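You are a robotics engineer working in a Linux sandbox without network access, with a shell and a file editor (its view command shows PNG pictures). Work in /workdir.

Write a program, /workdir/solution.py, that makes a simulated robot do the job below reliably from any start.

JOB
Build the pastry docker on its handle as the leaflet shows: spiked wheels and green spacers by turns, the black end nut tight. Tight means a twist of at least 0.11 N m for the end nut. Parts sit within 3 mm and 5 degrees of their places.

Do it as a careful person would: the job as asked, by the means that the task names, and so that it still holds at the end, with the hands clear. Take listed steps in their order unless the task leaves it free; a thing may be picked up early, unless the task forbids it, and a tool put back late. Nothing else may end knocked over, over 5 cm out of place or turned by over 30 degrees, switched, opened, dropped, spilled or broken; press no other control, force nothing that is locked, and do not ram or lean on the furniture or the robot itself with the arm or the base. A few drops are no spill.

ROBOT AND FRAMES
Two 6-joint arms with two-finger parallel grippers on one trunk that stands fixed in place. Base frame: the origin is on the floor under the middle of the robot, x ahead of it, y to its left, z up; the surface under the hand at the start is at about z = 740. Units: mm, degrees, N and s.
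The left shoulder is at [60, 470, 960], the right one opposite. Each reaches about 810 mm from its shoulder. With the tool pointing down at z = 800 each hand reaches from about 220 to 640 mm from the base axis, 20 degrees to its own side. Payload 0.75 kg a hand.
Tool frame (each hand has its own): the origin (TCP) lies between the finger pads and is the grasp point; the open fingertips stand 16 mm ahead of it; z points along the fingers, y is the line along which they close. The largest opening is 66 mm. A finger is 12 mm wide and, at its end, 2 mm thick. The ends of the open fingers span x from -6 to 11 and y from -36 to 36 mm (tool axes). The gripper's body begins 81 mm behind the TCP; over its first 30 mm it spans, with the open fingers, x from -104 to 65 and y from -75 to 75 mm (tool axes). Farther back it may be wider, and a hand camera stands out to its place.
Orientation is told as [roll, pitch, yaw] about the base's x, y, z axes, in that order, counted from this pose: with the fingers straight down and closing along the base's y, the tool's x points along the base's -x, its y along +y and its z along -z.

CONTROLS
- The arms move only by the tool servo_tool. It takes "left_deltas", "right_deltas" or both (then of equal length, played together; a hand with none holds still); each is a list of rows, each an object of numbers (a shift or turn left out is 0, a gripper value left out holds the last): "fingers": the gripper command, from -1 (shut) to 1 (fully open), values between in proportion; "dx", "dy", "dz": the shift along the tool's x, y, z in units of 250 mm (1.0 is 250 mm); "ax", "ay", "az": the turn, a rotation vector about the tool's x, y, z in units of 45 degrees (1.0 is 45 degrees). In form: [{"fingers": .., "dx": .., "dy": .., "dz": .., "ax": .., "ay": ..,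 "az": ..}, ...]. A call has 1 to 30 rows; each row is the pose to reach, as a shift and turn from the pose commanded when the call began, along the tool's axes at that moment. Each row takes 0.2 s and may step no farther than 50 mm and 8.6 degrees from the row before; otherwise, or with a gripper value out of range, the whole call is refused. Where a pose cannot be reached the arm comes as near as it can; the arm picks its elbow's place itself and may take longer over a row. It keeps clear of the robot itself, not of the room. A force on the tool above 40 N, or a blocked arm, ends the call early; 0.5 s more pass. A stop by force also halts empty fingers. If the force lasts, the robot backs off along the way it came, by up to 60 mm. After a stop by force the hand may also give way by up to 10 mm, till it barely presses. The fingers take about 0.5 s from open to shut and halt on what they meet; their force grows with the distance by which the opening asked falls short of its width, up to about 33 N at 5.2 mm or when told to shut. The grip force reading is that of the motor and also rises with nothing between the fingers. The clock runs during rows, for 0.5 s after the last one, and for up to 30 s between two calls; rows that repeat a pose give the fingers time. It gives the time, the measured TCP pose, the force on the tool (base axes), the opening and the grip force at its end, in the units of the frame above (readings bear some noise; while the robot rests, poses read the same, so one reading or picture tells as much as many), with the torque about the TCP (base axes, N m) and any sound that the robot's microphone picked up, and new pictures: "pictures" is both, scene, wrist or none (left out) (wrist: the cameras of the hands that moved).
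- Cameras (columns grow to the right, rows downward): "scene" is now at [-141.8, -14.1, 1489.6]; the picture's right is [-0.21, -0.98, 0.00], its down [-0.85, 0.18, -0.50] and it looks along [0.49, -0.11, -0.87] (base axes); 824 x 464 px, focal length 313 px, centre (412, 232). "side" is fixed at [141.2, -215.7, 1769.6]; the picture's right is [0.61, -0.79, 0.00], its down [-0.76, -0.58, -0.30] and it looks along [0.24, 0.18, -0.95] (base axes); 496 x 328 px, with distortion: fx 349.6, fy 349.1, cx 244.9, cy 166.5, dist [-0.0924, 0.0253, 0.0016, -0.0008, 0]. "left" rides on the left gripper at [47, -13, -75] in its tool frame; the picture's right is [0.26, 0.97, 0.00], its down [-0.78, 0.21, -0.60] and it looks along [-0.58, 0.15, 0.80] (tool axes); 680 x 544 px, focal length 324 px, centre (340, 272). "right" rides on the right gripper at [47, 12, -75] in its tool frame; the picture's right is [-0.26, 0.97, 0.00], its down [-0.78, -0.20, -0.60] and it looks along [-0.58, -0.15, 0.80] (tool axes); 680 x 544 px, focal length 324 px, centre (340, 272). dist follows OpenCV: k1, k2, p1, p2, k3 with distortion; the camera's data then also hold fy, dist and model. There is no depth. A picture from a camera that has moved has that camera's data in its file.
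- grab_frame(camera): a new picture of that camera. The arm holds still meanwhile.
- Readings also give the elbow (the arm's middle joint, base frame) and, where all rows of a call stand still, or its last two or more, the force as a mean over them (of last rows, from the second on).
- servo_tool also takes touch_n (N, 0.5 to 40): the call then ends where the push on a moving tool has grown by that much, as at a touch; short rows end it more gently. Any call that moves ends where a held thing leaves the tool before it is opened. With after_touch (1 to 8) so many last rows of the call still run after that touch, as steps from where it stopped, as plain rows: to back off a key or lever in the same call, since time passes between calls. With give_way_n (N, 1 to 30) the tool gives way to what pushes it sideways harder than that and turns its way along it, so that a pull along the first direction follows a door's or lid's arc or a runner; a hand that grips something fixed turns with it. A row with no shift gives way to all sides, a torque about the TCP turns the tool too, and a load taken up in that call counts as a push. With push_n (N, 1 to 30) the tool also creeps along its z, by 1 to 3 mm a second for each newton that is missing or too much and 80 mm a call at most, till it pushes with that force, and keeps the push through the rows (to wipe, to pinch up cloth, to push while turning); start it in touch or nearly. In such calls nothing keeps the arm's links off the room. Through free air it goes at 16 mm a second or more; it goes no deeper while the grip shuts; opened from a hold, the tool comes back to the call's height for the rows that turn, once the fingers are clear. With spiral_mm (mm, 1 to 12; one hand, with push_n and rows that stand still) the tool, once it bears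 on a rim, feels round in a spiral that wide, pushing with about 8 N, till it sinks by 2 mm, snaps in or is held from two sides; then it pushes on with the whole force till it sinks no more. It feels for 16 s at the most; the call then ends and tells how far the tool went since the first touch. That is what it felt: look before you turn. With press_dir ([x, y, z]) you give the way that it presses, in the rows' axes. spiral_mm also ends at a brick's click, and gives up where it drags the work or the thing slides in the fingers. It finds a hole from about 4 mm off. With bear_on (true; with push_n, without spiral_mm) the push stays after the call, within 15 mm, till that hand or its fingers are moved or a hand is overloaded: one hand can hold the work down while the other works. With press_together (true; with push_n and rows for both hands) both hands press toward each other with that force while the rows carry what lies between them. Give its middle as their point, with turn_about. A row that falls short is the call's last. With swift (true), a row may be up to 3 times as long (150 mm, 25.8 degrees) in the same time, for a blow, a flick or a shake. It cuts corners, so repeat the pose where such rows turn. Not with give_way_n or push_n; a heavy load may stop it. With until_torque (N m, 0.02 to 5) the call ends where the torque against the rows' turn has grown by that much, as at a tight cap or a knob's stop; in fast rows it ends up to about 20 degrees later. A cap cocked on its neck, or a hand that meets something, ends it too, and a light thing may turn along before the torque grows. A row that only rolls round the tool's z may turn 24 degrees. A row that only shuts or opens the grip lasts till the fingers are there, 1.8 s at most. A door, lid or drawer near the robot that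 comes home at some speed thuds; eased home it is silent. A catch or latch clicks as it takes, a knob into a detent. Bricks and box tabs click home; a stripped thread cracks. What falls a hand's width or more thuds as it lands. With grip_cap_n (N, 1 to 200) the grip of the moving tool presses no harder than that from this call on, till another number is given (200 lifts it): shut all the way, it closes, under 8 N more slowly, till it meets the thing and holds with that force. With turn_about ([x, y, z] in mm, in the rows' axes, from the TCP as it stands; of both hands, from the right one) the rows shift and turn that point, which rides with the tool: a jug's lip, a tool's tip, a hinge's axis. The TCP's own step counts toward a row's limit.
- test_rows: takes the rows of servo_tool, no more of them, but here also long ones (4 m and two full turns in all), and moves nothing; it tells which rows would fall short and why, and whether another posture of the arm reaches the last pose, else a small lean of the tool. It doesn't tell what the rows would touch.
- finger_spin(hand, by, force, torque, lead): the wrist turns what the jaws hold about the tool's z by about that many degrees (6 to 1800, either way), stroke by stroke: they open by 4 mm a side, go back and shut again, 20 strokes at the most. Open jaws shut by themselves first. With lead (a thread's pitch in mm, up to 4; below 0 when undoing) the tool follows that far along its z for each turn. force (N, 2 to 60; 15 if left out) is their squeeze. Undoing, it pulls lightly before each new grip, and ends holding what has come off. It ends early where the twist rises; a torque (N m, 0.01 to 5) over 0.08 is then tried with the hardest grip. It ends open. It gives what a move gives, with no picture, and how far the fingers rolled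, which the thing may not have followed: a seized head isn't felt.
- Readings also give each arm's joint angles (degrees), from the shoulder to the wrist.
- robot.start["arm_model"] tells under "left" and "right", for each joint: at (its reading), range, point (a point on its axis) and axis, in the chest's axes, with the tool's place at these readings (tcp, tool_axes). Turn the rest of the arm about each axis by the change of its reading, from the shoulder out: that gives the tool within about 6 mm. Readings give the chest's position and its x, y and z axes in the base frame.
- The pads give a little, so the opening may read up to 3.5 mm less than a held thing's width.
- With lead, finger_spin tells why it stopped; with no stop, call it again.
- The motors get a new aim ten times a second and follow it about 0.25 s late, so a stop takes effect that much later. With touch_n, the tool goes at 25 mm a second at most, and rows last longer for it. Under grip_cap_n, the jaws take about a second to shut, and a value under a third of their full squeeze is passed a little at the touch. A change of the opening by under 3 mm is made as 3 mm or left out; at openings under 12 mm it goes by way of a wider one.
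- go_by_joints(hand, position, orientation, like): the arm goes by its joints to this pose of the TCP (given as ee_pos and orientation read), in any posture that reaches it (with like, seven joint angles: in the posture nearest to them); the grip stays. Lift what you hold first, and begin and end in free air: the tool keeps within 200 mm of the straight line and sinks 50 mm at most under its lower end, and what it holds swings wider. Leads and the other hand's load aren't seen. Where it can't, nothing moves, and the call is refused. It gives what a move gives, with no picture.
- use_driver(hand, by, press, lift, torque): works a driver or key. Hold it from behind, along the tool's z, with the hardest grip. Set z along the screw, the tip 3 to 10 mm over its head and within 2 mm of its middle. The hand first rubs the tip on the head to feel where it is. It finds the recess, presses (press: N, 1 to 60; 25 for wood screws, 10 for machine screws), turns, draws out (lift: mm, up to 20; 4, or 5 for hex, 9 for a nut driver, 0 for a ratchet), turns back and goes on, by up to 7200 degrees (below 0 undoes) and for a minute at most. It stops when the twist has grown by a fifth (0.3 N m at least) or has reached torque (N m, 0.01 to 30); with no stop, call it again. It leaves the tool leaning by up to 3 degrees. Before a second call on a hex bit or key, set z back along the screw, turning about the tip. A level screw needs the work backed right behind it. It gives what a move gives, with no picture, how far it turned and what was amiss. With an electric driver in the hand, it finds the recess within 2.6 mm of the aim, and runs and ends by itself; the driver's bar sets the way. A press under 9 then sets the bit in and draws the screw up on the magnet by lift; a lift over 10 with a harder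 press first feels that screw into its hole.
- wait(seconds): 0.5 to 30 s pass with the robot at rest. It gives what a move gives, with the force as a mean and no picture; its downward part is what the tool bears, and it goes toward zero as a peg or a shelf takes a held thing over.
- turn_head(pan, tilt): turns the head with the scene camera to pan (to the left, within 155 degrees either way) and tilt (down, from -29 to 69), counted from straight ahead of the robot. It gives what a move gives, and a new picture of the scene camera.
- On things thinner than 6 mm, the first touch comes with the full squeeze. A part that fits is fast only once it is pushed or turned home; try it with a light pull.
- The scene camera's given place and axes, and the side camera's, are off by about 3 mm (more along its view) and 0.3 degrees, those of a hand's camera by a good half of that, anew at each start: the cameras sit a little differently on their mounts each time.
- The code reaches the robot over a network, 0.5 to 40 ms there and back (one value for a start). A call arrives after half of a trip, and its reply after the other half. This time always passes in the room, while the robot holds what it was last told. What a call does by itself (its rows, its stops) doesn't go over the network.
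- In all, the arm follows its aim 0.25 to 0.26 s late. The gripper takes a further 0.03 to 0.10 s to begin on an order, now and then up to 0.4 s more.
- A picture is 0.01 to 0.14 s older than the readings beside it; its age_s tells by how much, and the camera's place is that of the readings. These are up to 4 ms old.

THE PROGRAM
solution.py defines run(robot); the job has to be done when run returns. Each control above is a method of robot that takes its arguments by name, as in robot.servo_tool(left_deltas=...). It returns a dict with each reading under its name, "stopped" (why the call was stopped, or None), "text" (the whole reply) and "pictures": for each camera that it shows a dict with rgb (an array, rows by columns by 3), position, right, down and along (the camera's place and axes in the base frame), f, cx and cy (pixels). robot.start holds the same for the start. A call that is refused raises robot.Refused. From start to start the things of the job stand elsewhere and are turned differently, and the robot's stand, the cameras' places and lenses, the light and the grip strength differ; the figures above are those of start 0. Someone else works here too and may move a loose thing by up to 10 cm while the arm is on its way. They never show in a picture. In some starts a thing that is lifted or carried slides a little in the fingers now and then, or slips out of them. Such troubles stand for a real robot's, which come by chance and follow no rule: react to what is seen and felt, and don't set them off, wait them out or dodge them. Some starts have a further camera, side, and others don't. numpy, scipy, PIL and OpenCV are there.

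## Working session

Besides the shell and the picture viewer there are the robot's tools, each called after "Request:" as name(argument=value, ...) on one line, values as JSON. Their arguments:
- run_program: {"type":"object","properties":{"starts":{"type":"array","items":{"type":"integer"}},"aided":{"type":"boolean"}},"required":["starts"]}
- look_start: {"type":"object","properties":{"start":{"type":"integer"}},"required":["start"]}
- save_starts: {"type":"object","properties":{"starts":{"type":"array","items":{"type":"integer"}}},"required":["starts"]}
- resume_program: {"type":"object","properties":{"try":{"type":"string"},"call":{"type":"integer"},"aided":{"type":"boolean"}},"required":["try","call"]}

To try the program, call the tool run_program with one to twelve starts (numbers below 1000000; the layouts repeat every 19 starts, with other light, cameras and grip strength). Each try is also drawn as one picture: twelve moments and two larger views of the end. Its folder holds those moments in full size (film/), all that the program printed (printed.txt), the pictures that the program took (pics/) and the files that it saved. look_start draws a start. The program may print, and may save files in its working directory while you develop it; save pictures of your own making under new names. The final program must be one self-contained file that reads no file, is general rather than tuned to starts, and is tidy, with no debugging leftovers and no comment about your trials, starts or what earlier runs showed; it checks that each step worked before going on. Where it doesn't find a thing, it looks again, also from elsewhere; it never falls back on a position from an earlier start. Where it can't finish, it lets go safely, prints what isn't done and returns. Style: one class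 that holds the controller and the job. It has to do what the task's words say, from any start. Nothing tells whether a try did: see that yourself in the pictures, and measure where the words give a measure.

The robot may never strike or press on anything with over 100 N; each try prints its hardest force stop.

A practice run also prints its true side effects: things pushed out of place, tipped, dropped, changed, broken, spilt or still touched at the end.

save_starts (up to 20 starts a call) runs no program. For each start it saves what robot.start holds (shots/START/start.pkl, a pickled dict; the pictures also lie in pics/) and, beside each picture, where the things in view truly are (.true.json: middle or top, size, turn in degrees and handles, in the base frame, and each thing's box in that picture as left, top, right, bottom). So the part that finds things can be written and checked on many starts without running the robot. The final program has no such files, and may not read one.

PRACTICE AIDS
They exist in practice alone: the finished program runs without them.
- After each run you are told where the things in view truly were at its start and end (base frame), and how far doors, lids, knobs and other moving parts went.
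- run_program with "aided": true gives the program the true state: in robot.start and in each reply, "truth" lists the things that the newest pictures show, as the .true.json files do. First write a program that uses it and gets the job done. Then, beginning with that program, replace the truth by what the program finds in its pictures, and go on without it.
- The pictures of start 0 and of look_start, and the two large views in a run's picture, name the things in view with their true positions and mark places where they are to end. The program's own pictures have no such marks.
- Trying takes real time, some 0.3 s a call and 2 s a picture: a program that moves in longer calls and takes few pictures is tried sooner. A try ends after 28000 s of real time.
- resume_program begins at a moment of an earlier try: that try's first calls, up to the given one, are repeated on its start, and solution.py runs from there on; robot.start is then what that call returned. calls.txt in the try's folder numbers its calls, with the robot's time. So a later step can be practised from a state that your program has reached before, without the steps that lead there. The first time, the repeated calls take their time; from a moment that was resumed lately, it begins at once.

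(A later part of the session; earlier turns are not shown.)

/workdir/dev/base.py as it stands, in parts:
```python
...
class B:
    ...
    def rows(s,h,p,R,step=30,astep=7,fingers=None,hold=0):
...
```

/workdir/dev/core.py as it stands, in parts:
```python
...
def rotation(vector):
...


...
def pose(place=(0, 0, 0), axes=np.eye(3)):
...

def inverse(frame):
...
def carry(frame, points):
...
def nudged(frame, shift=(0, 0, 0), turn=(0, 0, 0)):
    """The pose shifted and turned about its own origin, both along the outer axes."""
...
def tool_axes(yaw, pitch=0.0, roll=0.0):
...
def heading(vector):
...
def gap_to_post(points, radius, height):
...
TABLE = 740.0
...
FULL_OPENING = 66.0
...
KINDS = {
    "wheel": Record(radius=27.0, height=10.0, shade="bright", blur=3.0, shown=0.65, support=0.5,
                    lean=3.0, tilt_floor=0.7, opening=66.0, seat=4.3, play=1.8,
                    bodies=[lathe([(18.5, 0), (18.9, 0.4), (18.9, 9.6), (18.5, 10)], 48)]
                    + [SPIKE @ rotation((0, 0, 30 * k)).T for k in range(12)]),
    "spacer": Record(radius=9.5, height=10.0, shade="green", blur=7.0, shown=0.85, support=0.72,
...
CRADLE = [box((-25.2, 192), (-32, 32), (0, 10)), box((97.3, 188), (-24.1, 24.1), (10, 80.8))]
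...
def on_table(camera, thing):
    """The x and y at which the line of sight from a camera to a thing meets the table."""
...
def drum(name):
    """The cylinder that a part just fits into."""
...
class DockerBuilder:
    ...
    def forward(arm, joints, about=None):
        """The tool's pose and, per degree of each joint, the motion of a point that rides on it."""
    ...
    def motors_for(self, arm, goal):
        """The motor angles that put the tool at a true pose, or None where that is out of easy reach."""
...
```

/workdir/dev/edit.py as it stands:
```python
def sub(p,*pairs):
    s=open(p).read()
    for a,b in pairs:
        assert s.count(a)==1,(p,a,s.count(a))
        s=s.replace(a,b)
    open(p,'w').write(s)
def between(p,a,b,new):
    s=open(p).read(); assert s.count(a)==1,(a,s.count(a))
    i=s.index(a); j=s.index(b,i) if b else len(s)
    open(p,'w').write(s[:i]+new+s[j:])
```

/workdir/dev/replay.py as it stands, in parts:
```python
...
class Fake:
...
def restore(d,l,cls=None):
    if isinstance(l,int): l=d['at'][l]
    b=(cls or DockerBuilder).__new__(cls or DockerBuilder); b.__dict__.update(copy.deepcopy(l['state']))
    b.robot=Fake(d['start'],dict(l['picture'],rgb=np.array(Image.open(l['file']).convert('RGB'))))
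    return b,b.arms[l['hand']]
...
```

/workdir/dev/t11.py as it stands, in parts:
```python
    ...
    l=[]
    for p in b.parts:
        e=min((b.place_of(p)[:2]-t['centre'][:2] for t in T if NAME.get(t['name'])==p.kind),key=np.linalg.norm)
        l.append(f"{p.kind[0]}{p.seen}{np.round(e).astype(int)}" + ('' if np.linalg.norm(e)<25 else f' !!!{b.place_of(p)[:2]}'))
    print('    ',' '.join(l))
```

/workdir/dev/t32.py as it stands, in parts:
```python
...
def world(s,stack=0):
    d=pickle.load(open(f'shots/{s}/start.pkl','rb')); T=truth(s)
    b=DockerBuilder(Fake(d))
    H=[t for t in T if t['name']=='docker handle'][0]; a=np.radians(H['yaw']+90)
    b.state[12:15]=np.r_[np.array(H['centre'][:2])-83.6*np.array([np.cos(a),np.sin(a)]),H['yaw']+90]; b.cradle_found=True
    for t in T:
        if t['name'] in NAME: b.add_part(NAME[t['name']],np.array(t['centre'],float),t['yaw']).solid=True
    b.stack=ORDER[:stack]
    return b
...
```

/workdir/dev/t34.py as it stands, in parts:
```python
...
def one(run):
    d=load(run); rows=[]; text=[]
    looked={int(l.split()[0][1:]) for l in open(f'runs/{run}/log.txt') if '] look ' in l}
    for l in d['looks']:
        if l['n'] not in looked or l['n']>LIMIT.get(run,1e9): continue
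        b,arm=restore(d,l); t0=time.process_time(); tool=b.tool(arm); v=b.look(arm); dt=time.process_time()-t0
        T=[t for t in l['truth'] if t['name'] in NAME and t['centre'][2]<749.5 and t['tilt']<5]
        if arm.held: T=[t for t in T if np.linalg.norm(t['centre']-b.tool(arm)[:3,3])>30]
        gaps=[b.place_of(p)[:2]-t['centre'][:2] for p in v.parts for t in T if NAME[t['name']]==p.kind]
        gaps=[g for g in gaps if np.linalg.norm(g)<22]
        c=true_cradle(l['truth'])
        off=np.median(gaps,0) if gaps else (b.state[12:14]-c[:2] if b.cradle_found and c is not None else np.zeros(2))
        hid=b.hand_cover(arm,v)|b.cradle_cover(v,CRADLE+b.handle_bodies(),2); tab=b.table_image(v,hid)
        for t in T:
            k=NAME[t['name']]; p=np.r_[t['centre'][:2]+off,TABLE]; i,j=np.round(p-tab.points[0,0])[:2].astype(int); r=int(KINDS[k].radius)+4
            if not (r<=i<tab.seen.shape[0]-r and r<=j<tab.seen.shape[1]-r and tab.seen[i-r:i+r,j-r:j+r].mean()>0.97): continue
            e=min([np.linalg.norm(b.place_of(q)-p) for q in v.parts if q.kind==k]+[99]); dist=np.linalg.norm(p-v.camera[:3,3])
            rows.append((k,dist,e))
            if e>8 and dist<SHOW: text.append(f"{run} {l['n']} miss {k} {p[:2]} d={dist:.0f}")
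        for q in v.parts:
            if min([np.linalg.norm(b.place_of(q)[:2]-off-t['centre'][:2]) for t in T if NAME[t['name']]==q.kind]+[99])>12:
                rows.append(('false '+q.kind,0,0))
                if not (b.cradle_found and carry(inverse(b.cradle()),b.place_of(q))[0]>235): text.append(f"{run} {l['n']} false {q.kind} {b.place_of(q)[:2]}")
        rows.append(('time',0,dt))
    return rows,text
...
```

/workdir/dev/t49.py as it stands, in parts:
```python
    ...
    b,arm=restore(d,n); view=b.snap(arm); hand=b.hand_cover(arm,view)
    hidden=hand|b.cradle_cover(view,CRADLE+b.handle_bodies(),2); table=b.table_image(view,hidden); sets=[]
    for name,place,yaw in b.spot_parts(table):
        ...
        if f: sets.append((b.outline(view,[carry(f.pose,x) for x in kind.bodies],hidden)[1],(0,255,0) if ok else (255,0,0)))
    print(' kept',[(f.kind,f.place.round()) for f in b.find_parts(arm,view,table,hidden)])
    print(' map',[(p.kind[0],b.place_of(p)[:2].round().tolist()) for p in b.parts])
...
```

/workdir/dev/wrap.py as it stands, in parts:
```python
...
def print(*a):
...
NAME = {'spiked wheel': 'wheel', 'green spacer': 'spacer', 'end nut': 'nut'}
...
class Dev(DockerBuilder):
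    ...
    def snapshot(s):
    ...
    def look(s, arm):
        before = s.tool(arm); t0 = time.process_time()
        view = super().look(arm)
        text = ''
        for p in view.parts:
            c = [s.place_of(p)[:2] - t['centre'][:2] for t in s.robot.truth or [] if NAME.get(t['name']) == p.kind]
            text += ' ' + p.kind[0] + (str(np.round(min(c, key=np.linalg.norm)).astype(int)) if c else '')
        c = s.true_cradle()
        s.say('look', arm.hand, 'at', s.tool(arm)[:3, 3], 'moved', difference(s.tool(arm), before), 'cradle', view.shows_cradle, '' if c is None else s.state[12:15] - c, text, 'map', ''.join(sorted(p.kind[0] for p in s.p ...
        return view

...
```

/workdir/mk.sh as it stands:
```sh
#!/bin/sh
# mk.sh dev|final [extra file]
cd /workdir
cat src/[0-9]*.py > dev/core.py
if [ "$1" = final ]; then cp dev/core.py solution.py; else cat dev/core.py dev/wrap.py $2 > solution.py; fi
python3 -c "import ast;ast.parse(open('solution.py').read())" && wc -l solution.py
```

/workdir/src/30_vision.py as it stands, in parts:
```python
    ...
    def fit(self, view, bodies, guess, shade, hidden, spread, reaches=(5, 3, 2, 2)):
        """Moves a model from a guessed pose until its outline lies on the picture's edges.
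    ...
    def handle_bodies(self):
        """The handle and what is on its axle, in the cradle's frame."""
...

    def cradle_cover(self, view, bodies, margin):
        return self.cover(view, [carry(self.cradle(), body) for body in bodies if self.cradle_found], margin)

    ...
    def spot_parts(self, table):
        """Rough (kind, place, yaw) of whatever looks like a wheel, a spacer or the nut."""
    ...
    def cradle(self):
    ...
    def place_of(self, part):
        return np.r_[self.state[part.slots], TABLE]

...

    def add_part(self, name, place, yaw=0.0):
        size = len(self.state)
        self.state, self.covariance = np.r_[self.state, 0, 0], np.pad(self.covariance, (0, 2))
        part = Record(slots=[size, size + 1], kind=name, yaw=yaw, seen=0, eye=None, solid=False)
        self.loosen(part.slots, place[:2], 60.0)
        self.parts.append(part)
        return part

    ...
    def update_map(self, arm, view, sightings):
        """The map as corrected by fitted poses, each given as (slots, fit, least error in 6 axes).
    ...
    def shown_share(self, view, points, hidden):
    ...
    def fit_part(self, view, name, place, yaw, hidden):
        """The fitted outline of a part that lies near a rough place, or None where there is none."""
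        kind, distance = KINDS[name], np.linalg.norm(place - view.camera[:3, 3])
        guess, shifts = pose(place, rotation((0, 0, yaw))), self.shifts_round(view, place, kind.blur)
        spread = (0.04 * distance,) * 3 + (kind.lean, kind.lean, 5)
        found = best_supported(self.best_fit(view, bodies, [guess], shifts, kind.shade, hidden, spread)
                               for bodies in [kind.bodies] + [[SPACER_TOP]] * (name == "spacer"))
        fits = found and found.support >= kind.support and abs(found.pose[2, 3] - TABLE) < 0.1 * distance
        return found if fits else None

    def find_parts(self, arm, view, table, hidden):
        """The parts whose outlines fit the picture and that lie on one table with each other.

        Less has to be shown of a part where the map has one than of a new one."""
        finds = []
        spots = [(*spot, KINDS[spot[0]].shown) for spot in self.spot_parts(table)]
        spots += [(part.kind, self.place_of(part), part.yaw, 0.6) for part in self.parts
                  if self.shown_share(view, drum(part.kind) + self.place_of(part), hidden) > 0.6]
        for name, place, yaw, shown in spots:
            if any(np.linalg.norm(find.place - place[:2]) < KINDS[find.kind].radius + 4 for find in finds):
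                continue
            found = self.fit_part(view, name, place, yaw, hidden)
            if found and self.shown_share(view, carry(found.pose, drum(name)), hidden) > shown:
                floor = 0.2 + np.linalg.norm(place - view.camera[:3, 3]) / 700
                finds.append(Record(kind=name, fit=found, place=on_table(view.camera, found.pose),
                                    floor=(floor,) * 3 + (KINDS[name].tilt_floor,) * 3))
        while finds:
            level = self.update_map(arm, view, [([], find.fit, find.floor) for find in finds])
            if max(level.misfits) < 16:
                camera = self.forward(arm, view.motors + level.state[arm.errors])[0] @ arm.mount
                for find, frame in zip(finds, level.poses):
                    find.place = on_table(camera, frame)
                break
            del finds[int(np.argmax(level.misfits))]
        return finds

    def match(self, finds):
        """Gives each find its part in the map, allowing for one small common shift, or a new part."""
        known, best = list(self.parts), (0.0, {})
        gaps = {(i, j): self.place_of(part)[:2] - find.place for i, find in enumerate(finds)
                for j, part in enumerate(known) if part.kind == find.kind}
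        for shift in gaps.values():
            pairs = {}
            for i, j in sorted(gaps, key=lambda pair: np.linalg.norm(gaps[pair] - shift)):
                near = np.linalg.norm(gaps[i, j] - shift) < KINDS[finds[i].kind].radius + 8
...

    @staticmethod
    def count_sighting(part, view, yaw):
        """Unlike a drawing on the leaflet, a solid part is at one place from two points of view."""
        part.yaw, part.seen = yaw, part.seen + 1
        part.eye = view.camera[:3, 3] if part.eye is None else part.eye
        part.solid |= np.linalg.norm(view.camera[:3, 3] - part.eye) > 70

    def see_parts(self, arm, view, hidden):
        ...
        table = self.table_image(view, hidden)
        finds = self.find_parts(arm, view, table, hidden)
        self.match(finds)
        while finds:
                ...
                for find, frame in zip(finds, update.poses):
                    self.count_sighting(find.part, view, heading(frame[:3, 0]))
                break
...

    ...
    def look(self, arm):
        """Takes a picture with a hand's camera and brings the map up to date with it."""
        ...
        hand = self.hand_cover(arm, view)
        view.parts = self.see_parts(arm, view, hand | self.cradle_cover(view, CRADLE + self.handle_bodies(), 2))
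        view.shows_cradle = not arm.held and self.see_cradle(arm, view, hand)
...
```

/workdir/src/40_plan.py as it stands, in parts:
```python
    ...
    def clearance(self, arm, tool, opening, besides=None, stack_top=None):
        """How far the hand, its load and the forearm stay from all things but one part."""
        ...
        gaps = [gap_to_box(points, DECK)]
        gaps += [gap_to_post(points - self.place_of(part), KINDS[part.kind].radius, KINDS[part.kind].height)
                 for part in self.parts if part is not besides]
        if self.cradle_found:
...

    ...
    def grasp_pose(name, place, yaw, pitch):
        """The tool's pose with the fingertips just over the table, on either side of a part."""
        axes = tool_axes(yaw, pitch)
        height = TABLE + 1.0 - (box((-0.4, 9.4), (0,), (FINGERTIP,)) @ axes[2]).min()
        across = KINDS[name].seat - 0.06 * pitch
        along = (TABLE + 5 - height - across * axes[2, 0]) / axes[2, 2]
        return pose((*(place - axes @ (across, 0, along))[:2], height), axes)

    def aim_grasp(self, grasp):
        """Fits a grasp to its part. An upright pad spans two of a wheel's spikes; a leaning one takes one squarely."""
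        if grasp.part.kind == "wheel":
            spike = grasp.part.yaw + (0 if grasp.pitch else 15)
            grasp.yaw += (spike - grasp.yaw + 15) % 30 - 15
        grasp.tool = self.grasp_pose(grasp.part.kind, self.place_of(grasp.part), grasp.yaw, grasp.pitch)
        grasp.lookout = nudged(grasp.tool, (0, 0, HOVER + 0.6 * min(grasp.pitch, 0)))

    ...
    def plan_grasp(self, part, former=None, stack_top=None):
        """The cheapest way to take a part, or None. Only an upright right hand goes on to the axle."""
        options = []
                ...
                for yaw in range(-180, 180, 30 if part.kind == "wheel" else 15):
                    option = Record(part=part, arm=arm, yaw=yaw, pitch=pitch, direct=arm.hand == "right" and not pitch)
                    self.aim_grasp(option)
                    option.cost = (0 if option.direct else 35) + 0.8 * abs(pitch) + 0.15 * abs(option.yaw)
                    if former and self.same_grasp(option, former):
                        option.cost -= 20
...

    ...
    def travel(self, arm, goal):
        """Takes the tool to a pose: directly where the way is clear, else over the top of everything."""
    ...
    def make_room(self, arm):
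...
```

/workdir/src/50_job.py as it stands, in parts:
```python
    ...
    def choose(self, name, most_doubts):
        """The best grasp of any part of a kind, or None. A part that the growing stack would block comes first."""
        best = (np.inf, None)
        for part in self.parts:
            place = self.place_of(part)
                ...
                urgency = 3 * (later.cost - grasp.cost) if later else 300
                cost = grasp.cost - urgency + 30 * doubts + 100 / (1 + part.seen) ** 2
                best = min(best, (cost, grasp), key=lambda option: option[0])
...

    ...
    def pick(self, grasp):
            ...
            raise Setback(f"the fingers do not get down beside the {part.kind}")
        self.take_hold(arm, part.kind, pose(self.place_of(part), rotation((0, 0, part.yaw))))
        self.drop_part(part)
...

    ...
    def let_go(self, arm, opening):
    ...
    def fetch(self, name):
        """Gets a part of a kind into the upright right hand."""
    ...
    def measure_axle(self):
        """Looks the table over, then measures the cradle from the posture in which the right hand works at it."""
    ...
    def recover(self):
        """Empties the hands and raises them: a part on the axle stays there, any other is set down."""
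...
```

View /tmp/o.png

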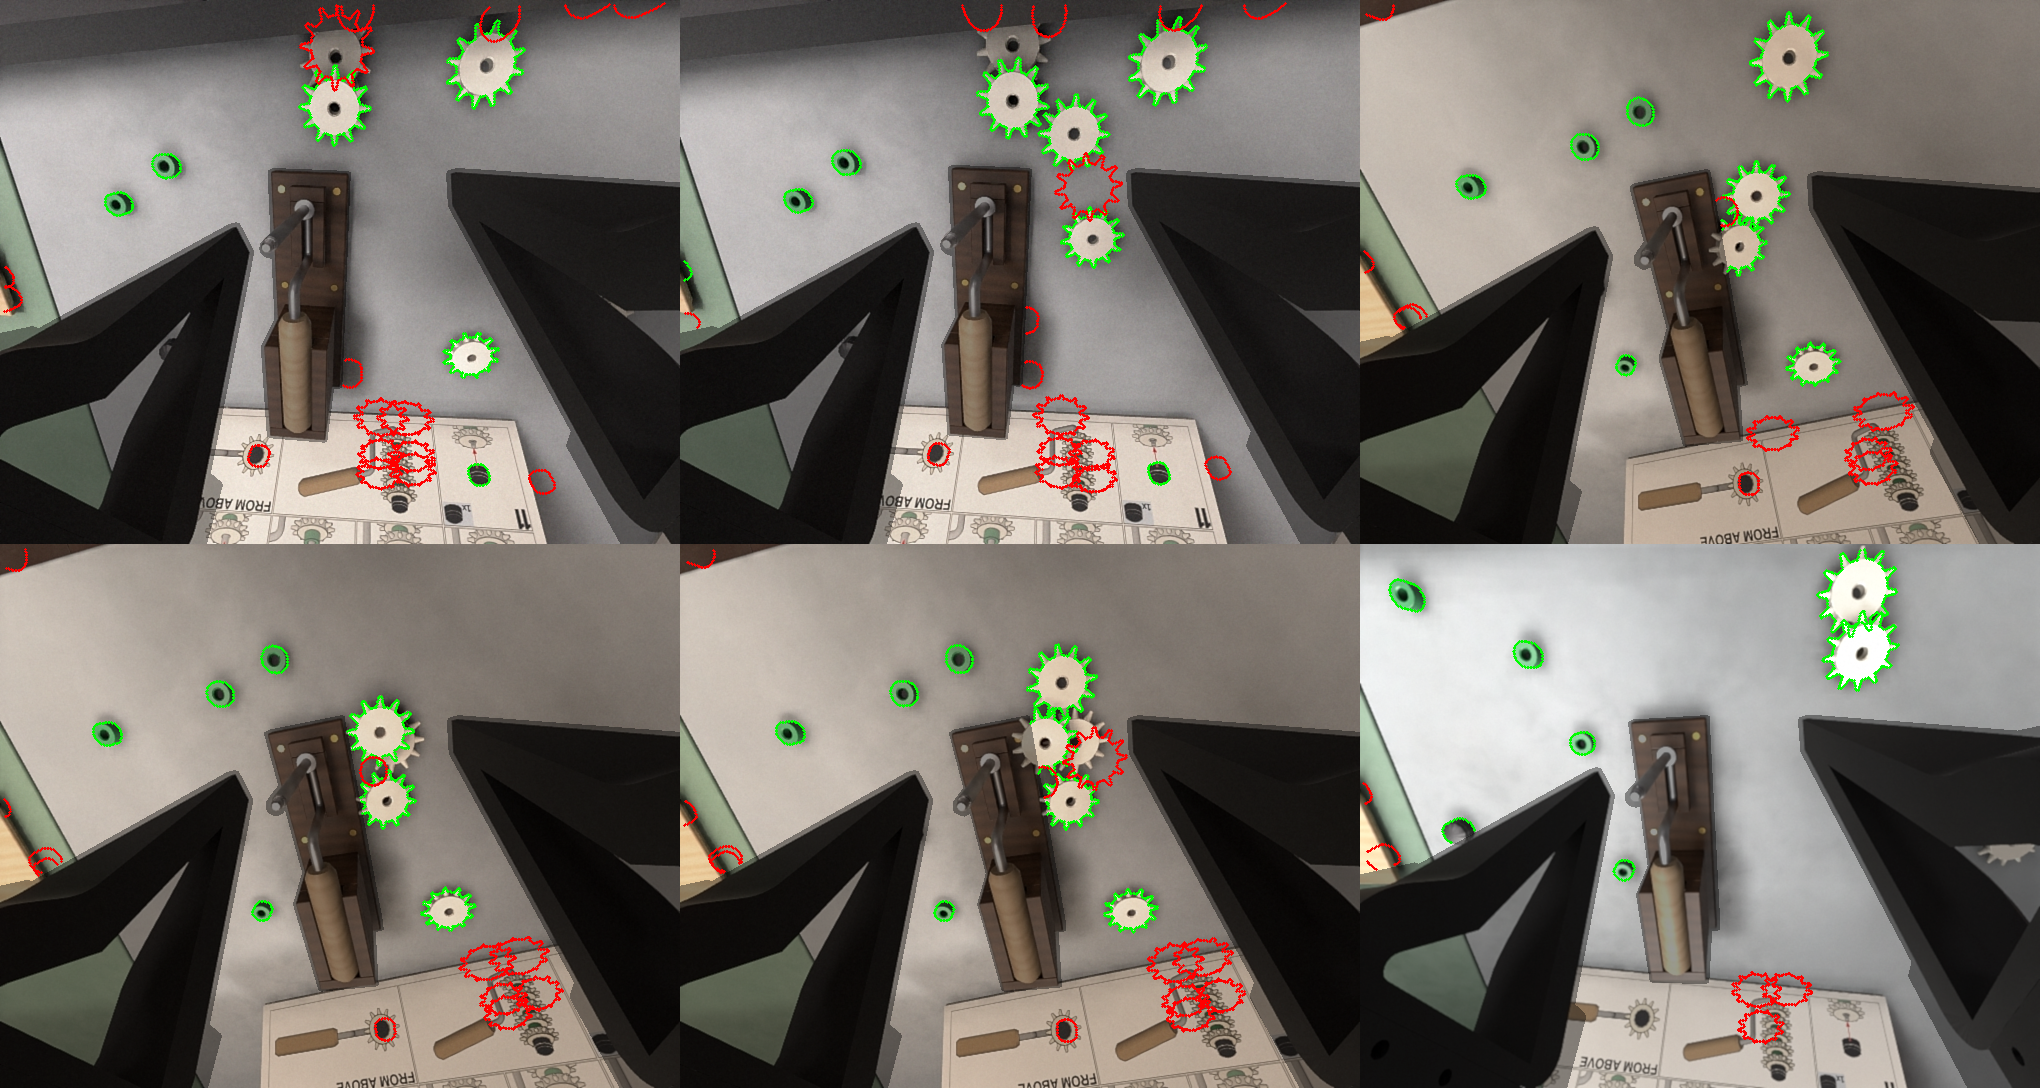

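```bash
cd /workdir && python3 - <<'E'
import sys; sys.path.insert(0,'dev')
from edit import *
between('src/30_vision.py','    def find_parts(','    def match(','''    def fit_parts(self, view, table, hidden):
        """The parts whose outlines fit the picture. Less has to be shown of a known part than of a new one."""
        finds = []
        spots = [(*spot, KINDS[spot[0]].shown) for spot in self.spot_parts(table)]
        spots += [(part.kind, self.place_of(part), heading(part.axes[:, 0]), 0.55) for part in self.parts
                  if self.shown_share(view, drum(part.kind) + self.place_of(part), hidden) > 0.55]
        for name, place, yaw, shown in spots:
            if any(np.linalg.norm(find.place - place[:2]) < KINDS[find.kind].radius + 4 for find in finds):
                continue
            found = self.fit_part(view, name, place, yaw, hidden)
            if found and self.shown_share(view, carry(found.pose, drum(name)), hidden) > shown:
                floor = 0.2 + np.linalg.norm(place - view.camera[:3, 3]) / 700
                finds.append(Record(kind=name, fit=found, place=on_table(view.camera, found.pose), propped=False,
                                    floor=np.repeat((floor, KINDS[name].tilt_floor), 3)))
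        return finds

    def level(self, arm, view, finds):
        """The finds that lie on one table with each other, and the wheels that are propped up on something."""
        while finds:
            update = self.update_map(arm, view, [([], find.fit, find.floor) for find in finds])
            worst = finds[int(np.argmax(update.misfits))]
            if max(update.misfits) < 16:
                camera = self.forward(arm, view.motors + update.state[arm.errors])[0] @ arm.mount
                for find, frame in zip(finds, update.poses):
                    find.place = frame[:2, 3] if find.propped else on_table(camera, frame)
                break
            if worst.kind == "wheel" and worst.fit.support > 0.7 and not worst.propped:
                worst.propped, worst.floor[2:] = True, 20.0
            else:
                finds = [find for find in finds if find is not worst]
        return finds

''')
sub('src/30_vision.py',
("""        finds = self.find_parts(arm, view, table, hidden)
""","""        finds = self.level(arm, view, self.fit_parts(view, table, hidden))
"""),
("""    def count_sighting(part, view, yaw):
        \"\"\"Unlike a drawing on the leaflet, a solid part is at one place from two points of view.\"\"\"
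        part.yaw, part.seen = yaw, part.seen + 1
""","""    def note_sighting(find, view, frame):
        \"\"\"Notes how a part lies. Unlike a drawing on the leaflet, it is at one place from two points of view.\"\"\"
        part = find.part
        part.propped, part.seen = find.propped, part.seen + 1
        part.lift = frame[2, 3] - TABLE if find.propped else 0.0
        part.axes = frame[:3, :3] if find.propped else rotation((0, 0, heading(frame[:3, 0])))
"""),
("self.count_sighting(find.part, view, heading(frame[:3, 0]))","self.note_sighting(find, view, frame)"),
("return np.r_[self.state[part.slots], TABLE]","return np.r_[self.state[part.slots], TABLE + part.lift]"),
("def add_part(self, name, place, yaw=0.0):","def add_part(self, name, place):"),
("""Record(slots=[size, size + 1], kind=name, yaw=yaw, seen=0, eye=None, solid=False)""",
"""Record(slots=[size, size + 1], kind=name, axes=np.eye(3), lift=0.0, propped=False,
                      seen=0, eye=None, solid=False)"""),
("abs(found.pose[2, 3] - TABLE) < 0.1 * distance","abs(found.pose[2, 3] - place[2]) < 0.1 * distance"))
sub('src/40_plan.py',
("""        gaps += [gap_to_post(points - self.place_of(part), KINDS[part.kind].radius, KINDS[part.kind].height)
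                 for part in self.parts if part is not besides]""",
"""        gaps += [gap_to_post((points - self.place_of(part)) @ part.axes, KINDS[part.kind].radius,
                             KINDS[part.kind].height) for part in self.parts if part is not besides]"""),
("""        \"\"\"The tool's pose with the fingertips just over the table, on either side of a part.\"\"\"
        axes = tool_axes(yaw, pitch)
        height = TABLE + 1.0 -""","""        \"\"\"The tool's pose with the fingertips on either side of a part, just over its underside.\"\"\"
        axes = tool_axes(yaw, pitch)
        height = place[2] + 1.0 -"""),
("along = (TABLE + 5 - height","along = (place[2] + 5 - height"),
("""        if grasp.part.kind == "wheel":
            spike = grasp.part.yaw + (0 if grasp.pitch else 15)
            grasp.yaw += (spike - grasp.yaw + 15) % 30 - 15
        grasp.tool = self.grasp_pose(grasp.part.kind, self.place_of(grasp.part), grasp.yaw, grasp.pitch)
""","""        part = grasp.part
        if part.kind == "wheel":
            spike = heading(part.axes[:, 0]) + (0 if grasp.pitch else 15)
            grasp.yaw += (spike - grasp.yaw + 15) % 30 - 15
        grasp.slant = abs(tool_axes(grasp.yaw)[:, 1] @ part.axes[:, 2]) * KINDS[part.kind].radius
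        place = self.place_of(part) + 5 * part.axes[:, 2] - (0, 0, 5 + np.clip(part.lift, 0, grasp.slant + 2))
        grasp.tool = self.grasp_pose(part.kind, place, grasp.yaw, grasp.pitch)
"""),
("""                    option = Record(part=part, arm=arm, yaw=yaw, pitch=pitch, direct=arm.hand == "right" and not pitch)
                    self.aim_grasp(option)
                    option.cost = (0 if option.direct else 35) + 0.8 * abs(pitch) + 0.15 * abs(option.yaw)
""","""                    direct = arm.hand == "right" and not pitch and not part.propped
                    option = Record(part=part, arm=arm, yaw=yaw, pitch=pitch, direct=direct)
                    self.aim_grasp(option)
                    option.cost = (0 if direct else 35) + 0.8 * abs(pitch) + 0.15 * abs(option.yaw) + 8 * option.slant
"""),
("Only an upright right hand goes on to the axle.","Only a part held level in the right hand goes on to the axle."))
sub('src/50_job.py',
("pose(self.place_of(part), rotation((0, 0, part.yaw)))","pose(self.place_of(part), part.axes)"),
("""        \"\"\"The best grasp of any part of a kind, or None. A part that the growing stack would block comes first.\"\"\"""",
"""        \"\"\"The best grasp of any part of a kind, or None.

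        A part that lies on another, or that the growing stack would block, comes first.\"\"\""""),
("cost = grasp.cost - urgency + 30 * doubts","cost = grasp.cost - urgency - 80 * part.propped + 30 * doubts"))
sub('dev/t32.py',("b.add_part(NAME[t['name']],np.array(t['centre'],float),t['yaw']).solid=True","p=b.add_part(NAME[t['name']],np.array(t['centre'],float)); p.solid=True; p.axes=rotation((0,0,t['yaw']))"))
sub('dev/replay.py',("    b.robot=Fake(d['start'],dict(","""    for p in b.parts:
        if not hasattr(p,'axes'): p.axes,p.lift,p.propped=rotation((0,0,p.yaw)),0.0,False
    b.robot=Fake(d['start'],dict("""))
sub('dev/t49.py',("[(f.kind,f.place.round()) for f in b.find_parts(arm,view,table,hidden)]","[(f.kind[0],f.place.round().tolist(),'P'*f.propped) for f in b.level(arm,view,b.fit_parts(view,table,hidden))]"))
sub('dev/wrap.py',("text += ' ' + p.kind[0] +","text += ' ' + p.kind[0] + (f'P{p.lift:.0f}/{np.degrees(np.arccos(p.axes[2, 2])):.0f}' if p.propped else '') +"))
E
cat > dev/x10.py <<'E'

def run(robot):
    """Practice only: lays wheels on other things, then takes them up again."""
    b = Dev(robot); arm = b.arms['right']; rng = np.random.default_rng(int(abs(robot.start['left_ee_pos'][0]) * 10))
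    def odd():
        return [(np.round(carry(inverse(b.cradle()), t['centre'])).tolist(), t['tilt']) for t in b.robot.truth if t['name'] in NAME and (t['centre'][2] > 749 or 3 < t['tilt'] < 177)]
    try:
        b.measure_axle()
        for k in range(11):
            try:
                b.fetch('wheel')
                b.make_room(arm)
                others = [p for p in b.parts if b.motors_for(arm, pose(b.place_of(p) + (25, 25, 50), tool_axes(0))) is not None and b.place_of(p)[0] > 270]
                for _ in range(200):
                    if k % 3 == 0 or not others:
                        place = carry(b.cradle(), [(rng.uniform(-20, 60), rng.choice((-1, 1)) * rng.uniform(36, 52), 0), (rng.uniform(-46, -34), rng.uniform(-30, 30), 0)][rng.integers(2)])
                    else:
                        p = others[rng.integers(len(others))]; a = rng.uniform(0, 6.3)
                        place = b.place_of(p) + (KINDS[p.kind].radius + rng.uniform(-12, 14)) * np.array([np.cos(a), np.sin(a), 0])
                    goal = pose(place + (0, 0, 38), tool_axes(rng.uniform(-100, 100)))
                    if all(b.motors_for(arm, nudged(goal, (0, 0, u))) is not None and b.clearance(arm, nudged(goal, (0, 0, u)), 66) > 4 for u in (0, 30, 60, 90)): break
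                else: continue
                b.travel(arm, goal)
                b.let_go(arm, FULL_OPENING)
                b.recover()
                b.look(arm)
                print('Laid', b.robot.n, odd())
            except Setback as e:
                print('Setback', b.robot.n, e); b.recover()
    except Exception:
        print(traceback.format_exc()); builtins.print(traceback.format_exc()[-200:])
    finally:
        pickle.dump(dict(looks=b.looks, log=b.robot.log, final=b.snapshot(), start={k: v for k, v in robot.start.items()}), open('log.pkl', 'wb'))
E
./mk.sh dev dev/x10.py;  python3 dev/t49.py 026_start43:115 026_start43:207 026_start23:92 026_start23:123 026_start23:162 026_start47:167 | grep kept | cut -c1-200; python3 dev/t32.py | grep -c "NONE\|NOWHERE"
```

```text
1562 solution.py
 kept [('w', [451.0, -15.0], ''), ('w', [200.0, -24.0], ''), ('w', [218.0, -134.0], 'P'), ('s', [280.0, -334.0], ''), ('s', [251.0, -280.0], '')]
 kept [('w', [328.0, -76.0], ''), ('w', [243.0, -91.0], ''), ('w', [201.0, -25.0], ''), ('w', [215.0, -137.0], 'P'), ('s', [280.0, -335.0], ''), ('s', [251.0, -281.0], '')]
 kept [('w', [531.0, -25.0], ''), ('w', [260.0, -56.0], ''), ('w', [355.0, -80.0], ''), ('w', [397.0, -99.0], 'P'), ('s', [331.0, -327.0], ''), ('s', [526.0, -220.0], ''), ('s', [285.0, -169.0], ''), 
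 kept [('w', [531.0, -24.0], ''), ('w', [345.0, -89.0], 'P'), ('w', [406.0, -86.0], 'P'), ('s', [331.0, -326.0], ''), ('s', [526.0, -220.0], ''), ('s', [285.0, -168.0], ''), ('s', [307.0, -217.0], '')
 kept [('w', [531.0, -24.0], ''), ('w', [407.0, -86.0], 'P'), ('w', [309.0, -89.0], ''), ('s', [332.0, -326.0], ''), ('s', [527.0, -220.0], ''), ('s', [286.0, -168.0], ''), ('s', [307.0, -217.0], ''),
 kept [('w', [266.0, -43.0], 'P'), ('w', [228.0, -48.0], ''), ('s', [200.0, -388.0], ''), ('s', [248.0, -302.0], ''), ('s', [321.0, -272.0], ''), ('s', [452.0, -256.0], ''), ('n', [401.0, -420.0], '')
0
```

```bash
cd /workdir && python3 - <<'E'
import sys; sys.path.insert(0,'dev')
from edit import *
sub('src/30_vision.py',
("self.cradle_cover(view, CRADLE + self.handle_bodies(), 2))","self.cradle_cover(view, CRADLE[1:] + self.handle_bodies()))"),
("def cradle_cover(self, view, bodies, margin):","def cradle_cover(self, view, bodies):"),
("if self.cradle_found], margin)","if self.cradle_found], 2)"),
("""        finds = []
        spots = [(*spot""","""        finds, too_dark = [], hidden | self.cradle_cover(view, CRADLE[:1])
        spots = [(*spot"""),
("""            found = self.fit_part(view, name, place, yaw, hidden)
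            if found and self.shown_share(view, carry(found.pose, drum(name)), hidden) > shown:
""","""            blind = too_dark if name == "nut" else hidden
            found = self.fit_part(view, name, place, yaw, blind)
            if found and self.shown_share(view, carry(found.pose, drum(name)), blind) > shown:
"""))
sub('dev/t49.py',("b.cradle_cover(view,CRADLE+b.handle_bodies(),2)","b.cradle_cover(view,CRADLE[1:]+b.handle_bodies())"))
sub('dev/t34.py',("b.cradle_cover(v,CRADLE+b.handle_bodies(),2)","b.cradle_cover(v,CRADLE+b.handle_bodies())"),
("        rows.append(('time',0,dt))","        rows.append(('time',0,dt)); text+=[f\"{run} {l['n']} propped {b.place_of(q)} {q.axes[:2,2]}\" for q in v.parts if q.propped]"),
("+[99])>12:","+[99])>22:"))
E
./mk.sh dev dev/x10.py; R=$(ls runs | grep "^02[45]" | tr '\n' ',' | sed 's/,$//'); time python3 dev/t34.py $R 2>&1 | cut -c1-160 | tail -40
```

```text
1563 solution.py
025_start23 8 false nut [655.02 132.18]
025_start26 343 false nut [510.84 344.42]
025_start43 14 false spacer [ 666.49 -358.22]
025_start47 113 false wheel [354.71  19.65]
wheel ['169/169', '240/240', '89/89', '213/216', '34/35'] false 1
spacer ['91/91', '132/132', '117/117', '251/257', '32/35'] false 3
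nut ['26/26', '50/50', '44/44', '65/65', '22/28'] false 9
time 0.4859438221754226
real	4m58.015s
user	9m40.716s
sys	0m7.368s
```

Request:
run_program(starts=[41,44,23,46], aided=true)

```text
start 41: the program ran to its end; ended at 376 s after 282 calls; force stops 0; side effects: none; picture: runs/027_start41/film.png
truly, at the start (base frame, mm): spiked wheel middle [270.0, 73.0, 745.0], turned 0.0 degrees; green spacer middle [331.0, -183.0, 745.0], turned 131.0 degrees; spiked wheel middle [422.0, 190.0, 745.0], turned 22.0 degrees; green spacer middle [394.0, -234.0, 745.0], turned -159.0 degrees; spiked wheel middle [409.0, 11.0, 745.0], turned -179.0 degrees; green spacer middle [288.0, -154.0, 745.0], turned -2.0 degrees; spiked wheel middle [425.0, 97.0, 745.0], turned 58.0 degrees; green spacer middle [258.0, -189.0, 745.0], turned -173.0 degrees; spiked wheel middle [496.0, -31.0, 745.0], turned -97.0 degrees; end nut middle [484.0, -207.0, 748.0], turned -54.0 degrees; docker handle middle [417.0, -102.0, 812.0], turned -97.0 degrees; large thumb nut middle [345.0, 349.0, 748.0], turned -97.0 degrees; screw spindle middle [468.0, 365.0, 774.0], turned -97.0 degrees; large thumb nut middle [352.0, 409.0, 748.0], turned -97.0 degrees; spindle block middle [468.0, 365.0, 757.0], turned -97.0 degrees
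truly, at the end (base frame, mm): spiked wheel middle [361.0, -321.0, 745.0], turned -32.0 degrees; green spacer middle [331.0, -175.0, 745.0], turned 107.0 degrees; spiked wheel middle [422.0, 190.0, 745.0], turned 22.0 degrees; green spacer middle [382.0, -210.0, 745.0], turned -146.0 degrees; spiked wheel middle [374.0, -319.0, 755.0], turned -3.0 degrees; green spacer middle [288.0, -153.0, 745.0], turned -2.0 degrees; spiked wheel middle [425.0, 97.0, 745.0], turned 58.0 degrees; green spacer middle [258.0, -189.0, 745.0], turned -173.0 degrees; spiked wheel middle [496.0, -31.0, 745.0], turned -97.0 degrees; end nut middle [484.0, -207.0, 748.0], turned -54.0 degrees; large thumb nut middle [345.0, 349.0, 748.0], turned -97.0 degrees; docker handle middle [417.0, -102.0, 812.0], turned -97.0 degrees; large thumb nut middle [352.0, 409.0, 748.0], turned -97.0 degrees; wooden tin lid middle [305.0, -513.0, 760.0], turned -97.0 degrees; screw spindle middle [468.0, 365.0, 774.0], turned -97.0 degrees; spindle block middle [468.0, 365.0, 757.0], turned -97.0 degrees
Laid 36 []
Laid 51 [([84.0, -139.0, 12.0], 25)]
Laid 82 [([-4.0, -72.0, 11.0], 21)]
Laid 117 [([43.0, 65.0, 9.0], 11)]
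Laid 152 []
Laid 166 [([-4.0, -77.0, 10.0], 17)]
Laid 197 []
Laid 211 [([26.0, -70.0, 11.0], 20)]
Laid 244 [([121.0, -188.0, 8.0], 11)]
Setback 271 the wheel is not where it was seen

start 44: the program ran to its end; ended at 345 s after 256 calls; force stops 0; side effects: none; picture: runs/027_start44/film.png
truly, at the start (base frame, mm): spiked wheel middle [329.0, -115.0, 745.0], turned -74.0 degrees; green spacer middle [302.0, -181.0, 745.0], turned 69.0 degrees; spiked wheel middle [370.0, 48.0, 745.0], turned -71.0 degrees; green spacer middle [523.0, -337.0, 745.0], turned -115.0 degrees; spiked wheel middle [459.0, 1.0, 745.0], turned 25.0 degrees; green spacer middle [411.0, -190.0, 745.0], turned 92.0 degrees; spiked wheel middle [532.0, 99.0, 745.0], turned 8.0 degrees; green spacer middle [368.0, -206.0, 745.0], turned 139.0 degrees; spiked wheel middle [548.0, -19.0, 745.0], turned -161.0 degrees; end nut middle [596.0, -317.0, 748.0], turned -117.0 degrees; docker handle middle [504.0, -115.0, 812.0], turned -89.0 degrees; large thumb nut middle [374.0, 323.0, 748.0], turned -89.0 degrees
truly, at the end (base frame, mm): spiked wheel middle [524.0, -338.0, 755.0], turned 10.0 degrees; green spacer middle [311.0, -189.0, 745.0], turned 57.0 degrees; spiked wheel middle [457.0, -176.0, 745.0], turned 166.0 degrees; green spacer middle [523.0, -335.0, 745.0], turned -116.0 degrees; spiked wheel middle [459.0, 1.0, 745.0], turned 25.0 degrees; green spacer middle [406.0, -194.0, 745.0], turned 92.0 degrees; spiked wheel middle [505.0, -295.0, 745.0], turned 61.0 degrees; green spacer middle [368.0, -206.0, 745.0], turned 139.0 degrees; spiked wheel middle [548.0, -19.0, 745.0], turned -161.0 degrees; end nut middle [596.0, -317.0, 748.0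], turned -117.0 degrees; docker handle middle [504.0, -115.0, 812.0], turned -89.0 degrees; large thumb nut middle [374.0, 323.0, 748.0], turned -89.0 degrees; large thumb nut middle [373.0, 383.0, 748.0], turned -89.0 degrees; wooden tin lid middle [445.0, -537.0, 760.0], turned -89.0 degrees; screw spindle middle [493.0, 355.0, 774.0], turned -89.0 degrees; press bridge middle [316.0, 512.0, 749.0], turned -89.0 degrees
Laid 36 []
Laid 51 [([115.0, -202.0, 12.0], 24)]
Setback 57 the wheel is not where it was seen
Laid 92 []
Laid 107 [([107.0, -215.0, 15.0], 0)]
Laid 139 [([108.0, -216.0, 15.0], 0), ([-103.0, -46.0, 12.0], 24)]
Setback 164 the wheel is not where it was seen
Laid 189 [([108.0, -217.0, 15.0], 0), ([-7.0, -71.0, 15.0], 0)]
Laid 220 [([108.0, -217.0, 15.0], 0)]
Laid 256 [([111.0, -221.0, 15.0], 0)]

start 23: the program ran to its end; ended at 350 s after 256 calls; force stops 0; side effects: none; picture: runs/027_start23/film.png
truly, at the start (base frame, mm): spiked wheel middle [260.0, -52.0, 745.0], turned -60.0 degrees; green spacer middle [286.0, -164.0, 745.0], turned -74.0 degrees; spiked wheel middle [254.0, 50.0, 745.0], turned -56.0 degrees; green spacer middle [307.0, -214.0, 745.0], turned 52.0 degrees; spiked wheel middle [376.0, -19.0, 745.0], turned -58.0 degrees; green spacer middle [526.0, -216.0, 745.0], turned -173.0 degrees; spiked wheel middle [429.0, 156.0, 745.0], turned 26.0 degrees; green spacer middle [331.0, -322.0, 745.0], turned -125.0 degrees; spiked wheel middle [531.0, -21.0, 745.0], turned -111.0 degrees; end nut middle [434.0, -236.0, 748.0], turned 179.0 degrees; docker handle middle [447.0, -134.0, 812.0], turned -84.0 degrees; screw spindle middle [390.0, 332.0, 774.0], turned -84.0 degrees; large thumb nut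 middle [274.0, 289.0, 748.0], turned -84.0 degrees; spindle block middle [390.0, 332.0, 757.0], turned -84.0 degrees; large thumb nut middle [267.0, 349.0, 748.0], turned -84.0 degrees; docker leaflet middle [709.0, -12.0, 873.0], turned -75.0 degrees
truly, at the end (base frame, mm): spiked wheel middle [404.0, -243.0, 750.0], turned -62.0 degrees; green spacer middle [286.0, -164.0, 745.0], turned -74.0 degrees; spiked wheel middle [281.0, -283.0, 745.0], turned 54.0 degrees; green spacer middle [311.0, -209.0, 745.0], turned 54.0 degrees; spiked wheel middle [410.0, -200.0, 745.0], turned 55.0 degrees; green spacer middle [526.0, -216.0, 745.0], turned -173.0 degrees; spiked wheel middle [429.0, 156.0, 745.0], turned 26.0 degrees; green spacer middle [302.0, -329.0, 745.0], turned -119.0 degrees; spiked wheel middle [531.0, -21.0, 745.0], turned -111.0 degrees; end nut middle [435.0, -236.0, 748.0], turned 179.0 degrees; screw spindle middle [390.0, 332.0, 774.0], turned -84.0 degrees; large thumb nut middle [267.0, 349.0, 748.0], turned -84.0 degrees; large thumb nut middle [274.0, 289.0, 748.0], turned -84.0 degrees; spindle block middle [390.0, 332.0, 757.0], turned -84.0 degrees; docker handle middle [447.0, -134.0, 812.0], turned -84.0 degrees; press bridge middle [198.0, 472.0, 749.0], turned -84.0 degrees
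Laid 37 []
Laid 55 [([-28.0, -181.0, 10.0], 17)]
Laid 91 [([-46.0, -193.0, 11.0], 19)]
Laid 107 [([-45.0, -193.0, 10.0], 17)]
Setback 111 the wheel is not where it was seen
Laid 146 [([-66.0, -60.0, 15.0], 0)]
Laid 179 []
Laid 196 [([-60.0, -52.0, 15.0], 0)]
Laid 228 [([30.0, -100.0, 10.0], 15)]
Laid 242 [([30.0, -100.0, 10.0], 16)]
Laid 256 [([30.0, -100.0, 10.0], 16)]

start 46: the program ran to its end; ended at 374 s after 272 calls; force stops 0; side effects: none; picture: runs/027_start46/film.png
truly, at the start (base frame, mm): spiked wheel middle [273.0, -23.0, 745.0], turned -127.0 degrees; green spacer middle [284.0, -213.0, 745.0], turned 36.0 degrees; spiked wheel middle [321.0, 116.0, 745.0], turned -66.0 degrees; green spacer middle [218.0, -242.0, 745.0], turned -149.0 degrees; spiked wheel middle [403.0, -28.0, 745.0], turned -155.0 degrees; green spacer middle [410.0, -214.0, 745.0], turned 145.0 degrees; spiked wheel middle [445.0, 96.0, 745.0], turned -104.0 degrees; green spacer middle [508.0, -284.0, 745.0], turned -135.0 degrees; spiked wheel middle [521.0, 14.0, 745.0], turned -95.0 degrees; end nut middle [490.0, -228.0, 748.0], turned 23.0 degrees; large thumb nut middle [361.0, 314.0, 748.0], turned -96.0 degrees; docker handle middle [439.0, -136.0, 812.0], turned -96.0 degrees; screw spindle middle [483.0, 331.0, 774.0], turned -96.0 degrees; large thumb nut middle [367.0, 374.0, 748.0], turned -96.0 degrees; spindle block middle [483.0, 331.0, 757.0], turned -96.0 degrees
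truly, at the end (base frame, mm): spiked wheel middle [274.0, -21.0, 745.0], turned -127.0 degrees; green spacer middle [256.0, -189.0, 745.0], turned 66.0 degrees; spiked wheel middle [275.0, -254.0, 745.0], turned -102.0 degrees; green spacer middle [202.0, -239.0, 745.0], turned -156.0 degrees; spiked wheel middle [282.0, -21.0, 755.0], turned -154.0 degrees; green spacer middle [423.0, -181.0, 745.0], turned 105.0 degrees; spiked wheel middle [247.0, -251.0, 751.0], turned 13.0 degrees; green spacer middle [506.0, -290.0, 745.0], turned -132.0 degrees; spiked wheel middle [516.0, -258.0, 748.0], turned -173.0 degrees; end nut middle [490.0, -228.0, 748.0], turned 23.0 degrees; docker handle middle [439.0, -136.0, 812.0], turned -96.0 degrees; docker leaflet middle [727.0, -167.0, 873.0], turned -97.0 degrees; large thumb nut middle [361.0, 314.0, 748.0], turned -96.0 degrees; large thumb nut middle [367.0, 374.0, 748.0], turned -96.0 degrees; screw spindle middle [483.0, 331.0, 774.0], turned -96.0 degrees; press bridge middle [326.0, 509.0, 749.0], turned -96.0 degrees
Setback 32 the wheel is not where it was seen
Laid 77 [([-89.0, 90.0, 15.0], 0), ([-42.0, -84.0, 10.0], 18)]
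Setback 104 the wheel is not where it was seen
Laid 147 [([-89.0, 93.0, 15.0], 0), ([-83.0, 88.0, 25.0], 0)]
Laid 161 [([-89.0, 93.0, 15.0], 0), ([-83.0, 88.0, 25.0], 0)]
Laid 196 [([-106.0, 53.0, 7.0], 5), ([-84.0, 98.0, 15.0], 0), ([-78.0, 95.0, 25.0], 0)]
Laid 227 [([-86.0, 98.0, 15.0], 0), ([-99.0, -135.0, 11.0], 22)]
Setback 254 the wheel is not where it was seen
Laid 272 [([-85.0, 97.0, 15.0], 0), ([-99.0, -135.0, 11.0], 22), ([170.0, -117.0, 8.0], 9)]
```

```bash
cd /workdir && ls && cat mk.sh && cat dev/keep.sh && wc -l src/*.py && dev/keep.sh 027 | tail -3
```

```text
dev
mk.sh
pics
runs
shots
solution.py
src
start0
truth.py
#!/bin/sh
# mk.sh dev|final [extra file]
cd /workdir
cat src/[0-9]*.py > dev/core.py
if [ "$1" = final ]; then cp dev/core.py solution.py; else cat dev/core.py dev/wrap.py $2 > solution.py; fi
python3 -c "import ast;ast.parse(open('solution.py').read())" && wc -l solution.py
#!/bin/sh
for r in /workdir/runs/$1*; do [ -d $r/kept ] || { mkdir $r/kept; cp $r/pics/*.png $r/kept/; }; done
  187 src/10_head.py
  180 src/20_kin.py
  506 src/30_vision.py
  122 src/40_plan.py
  364 src/50_job.py
 1359 total
```

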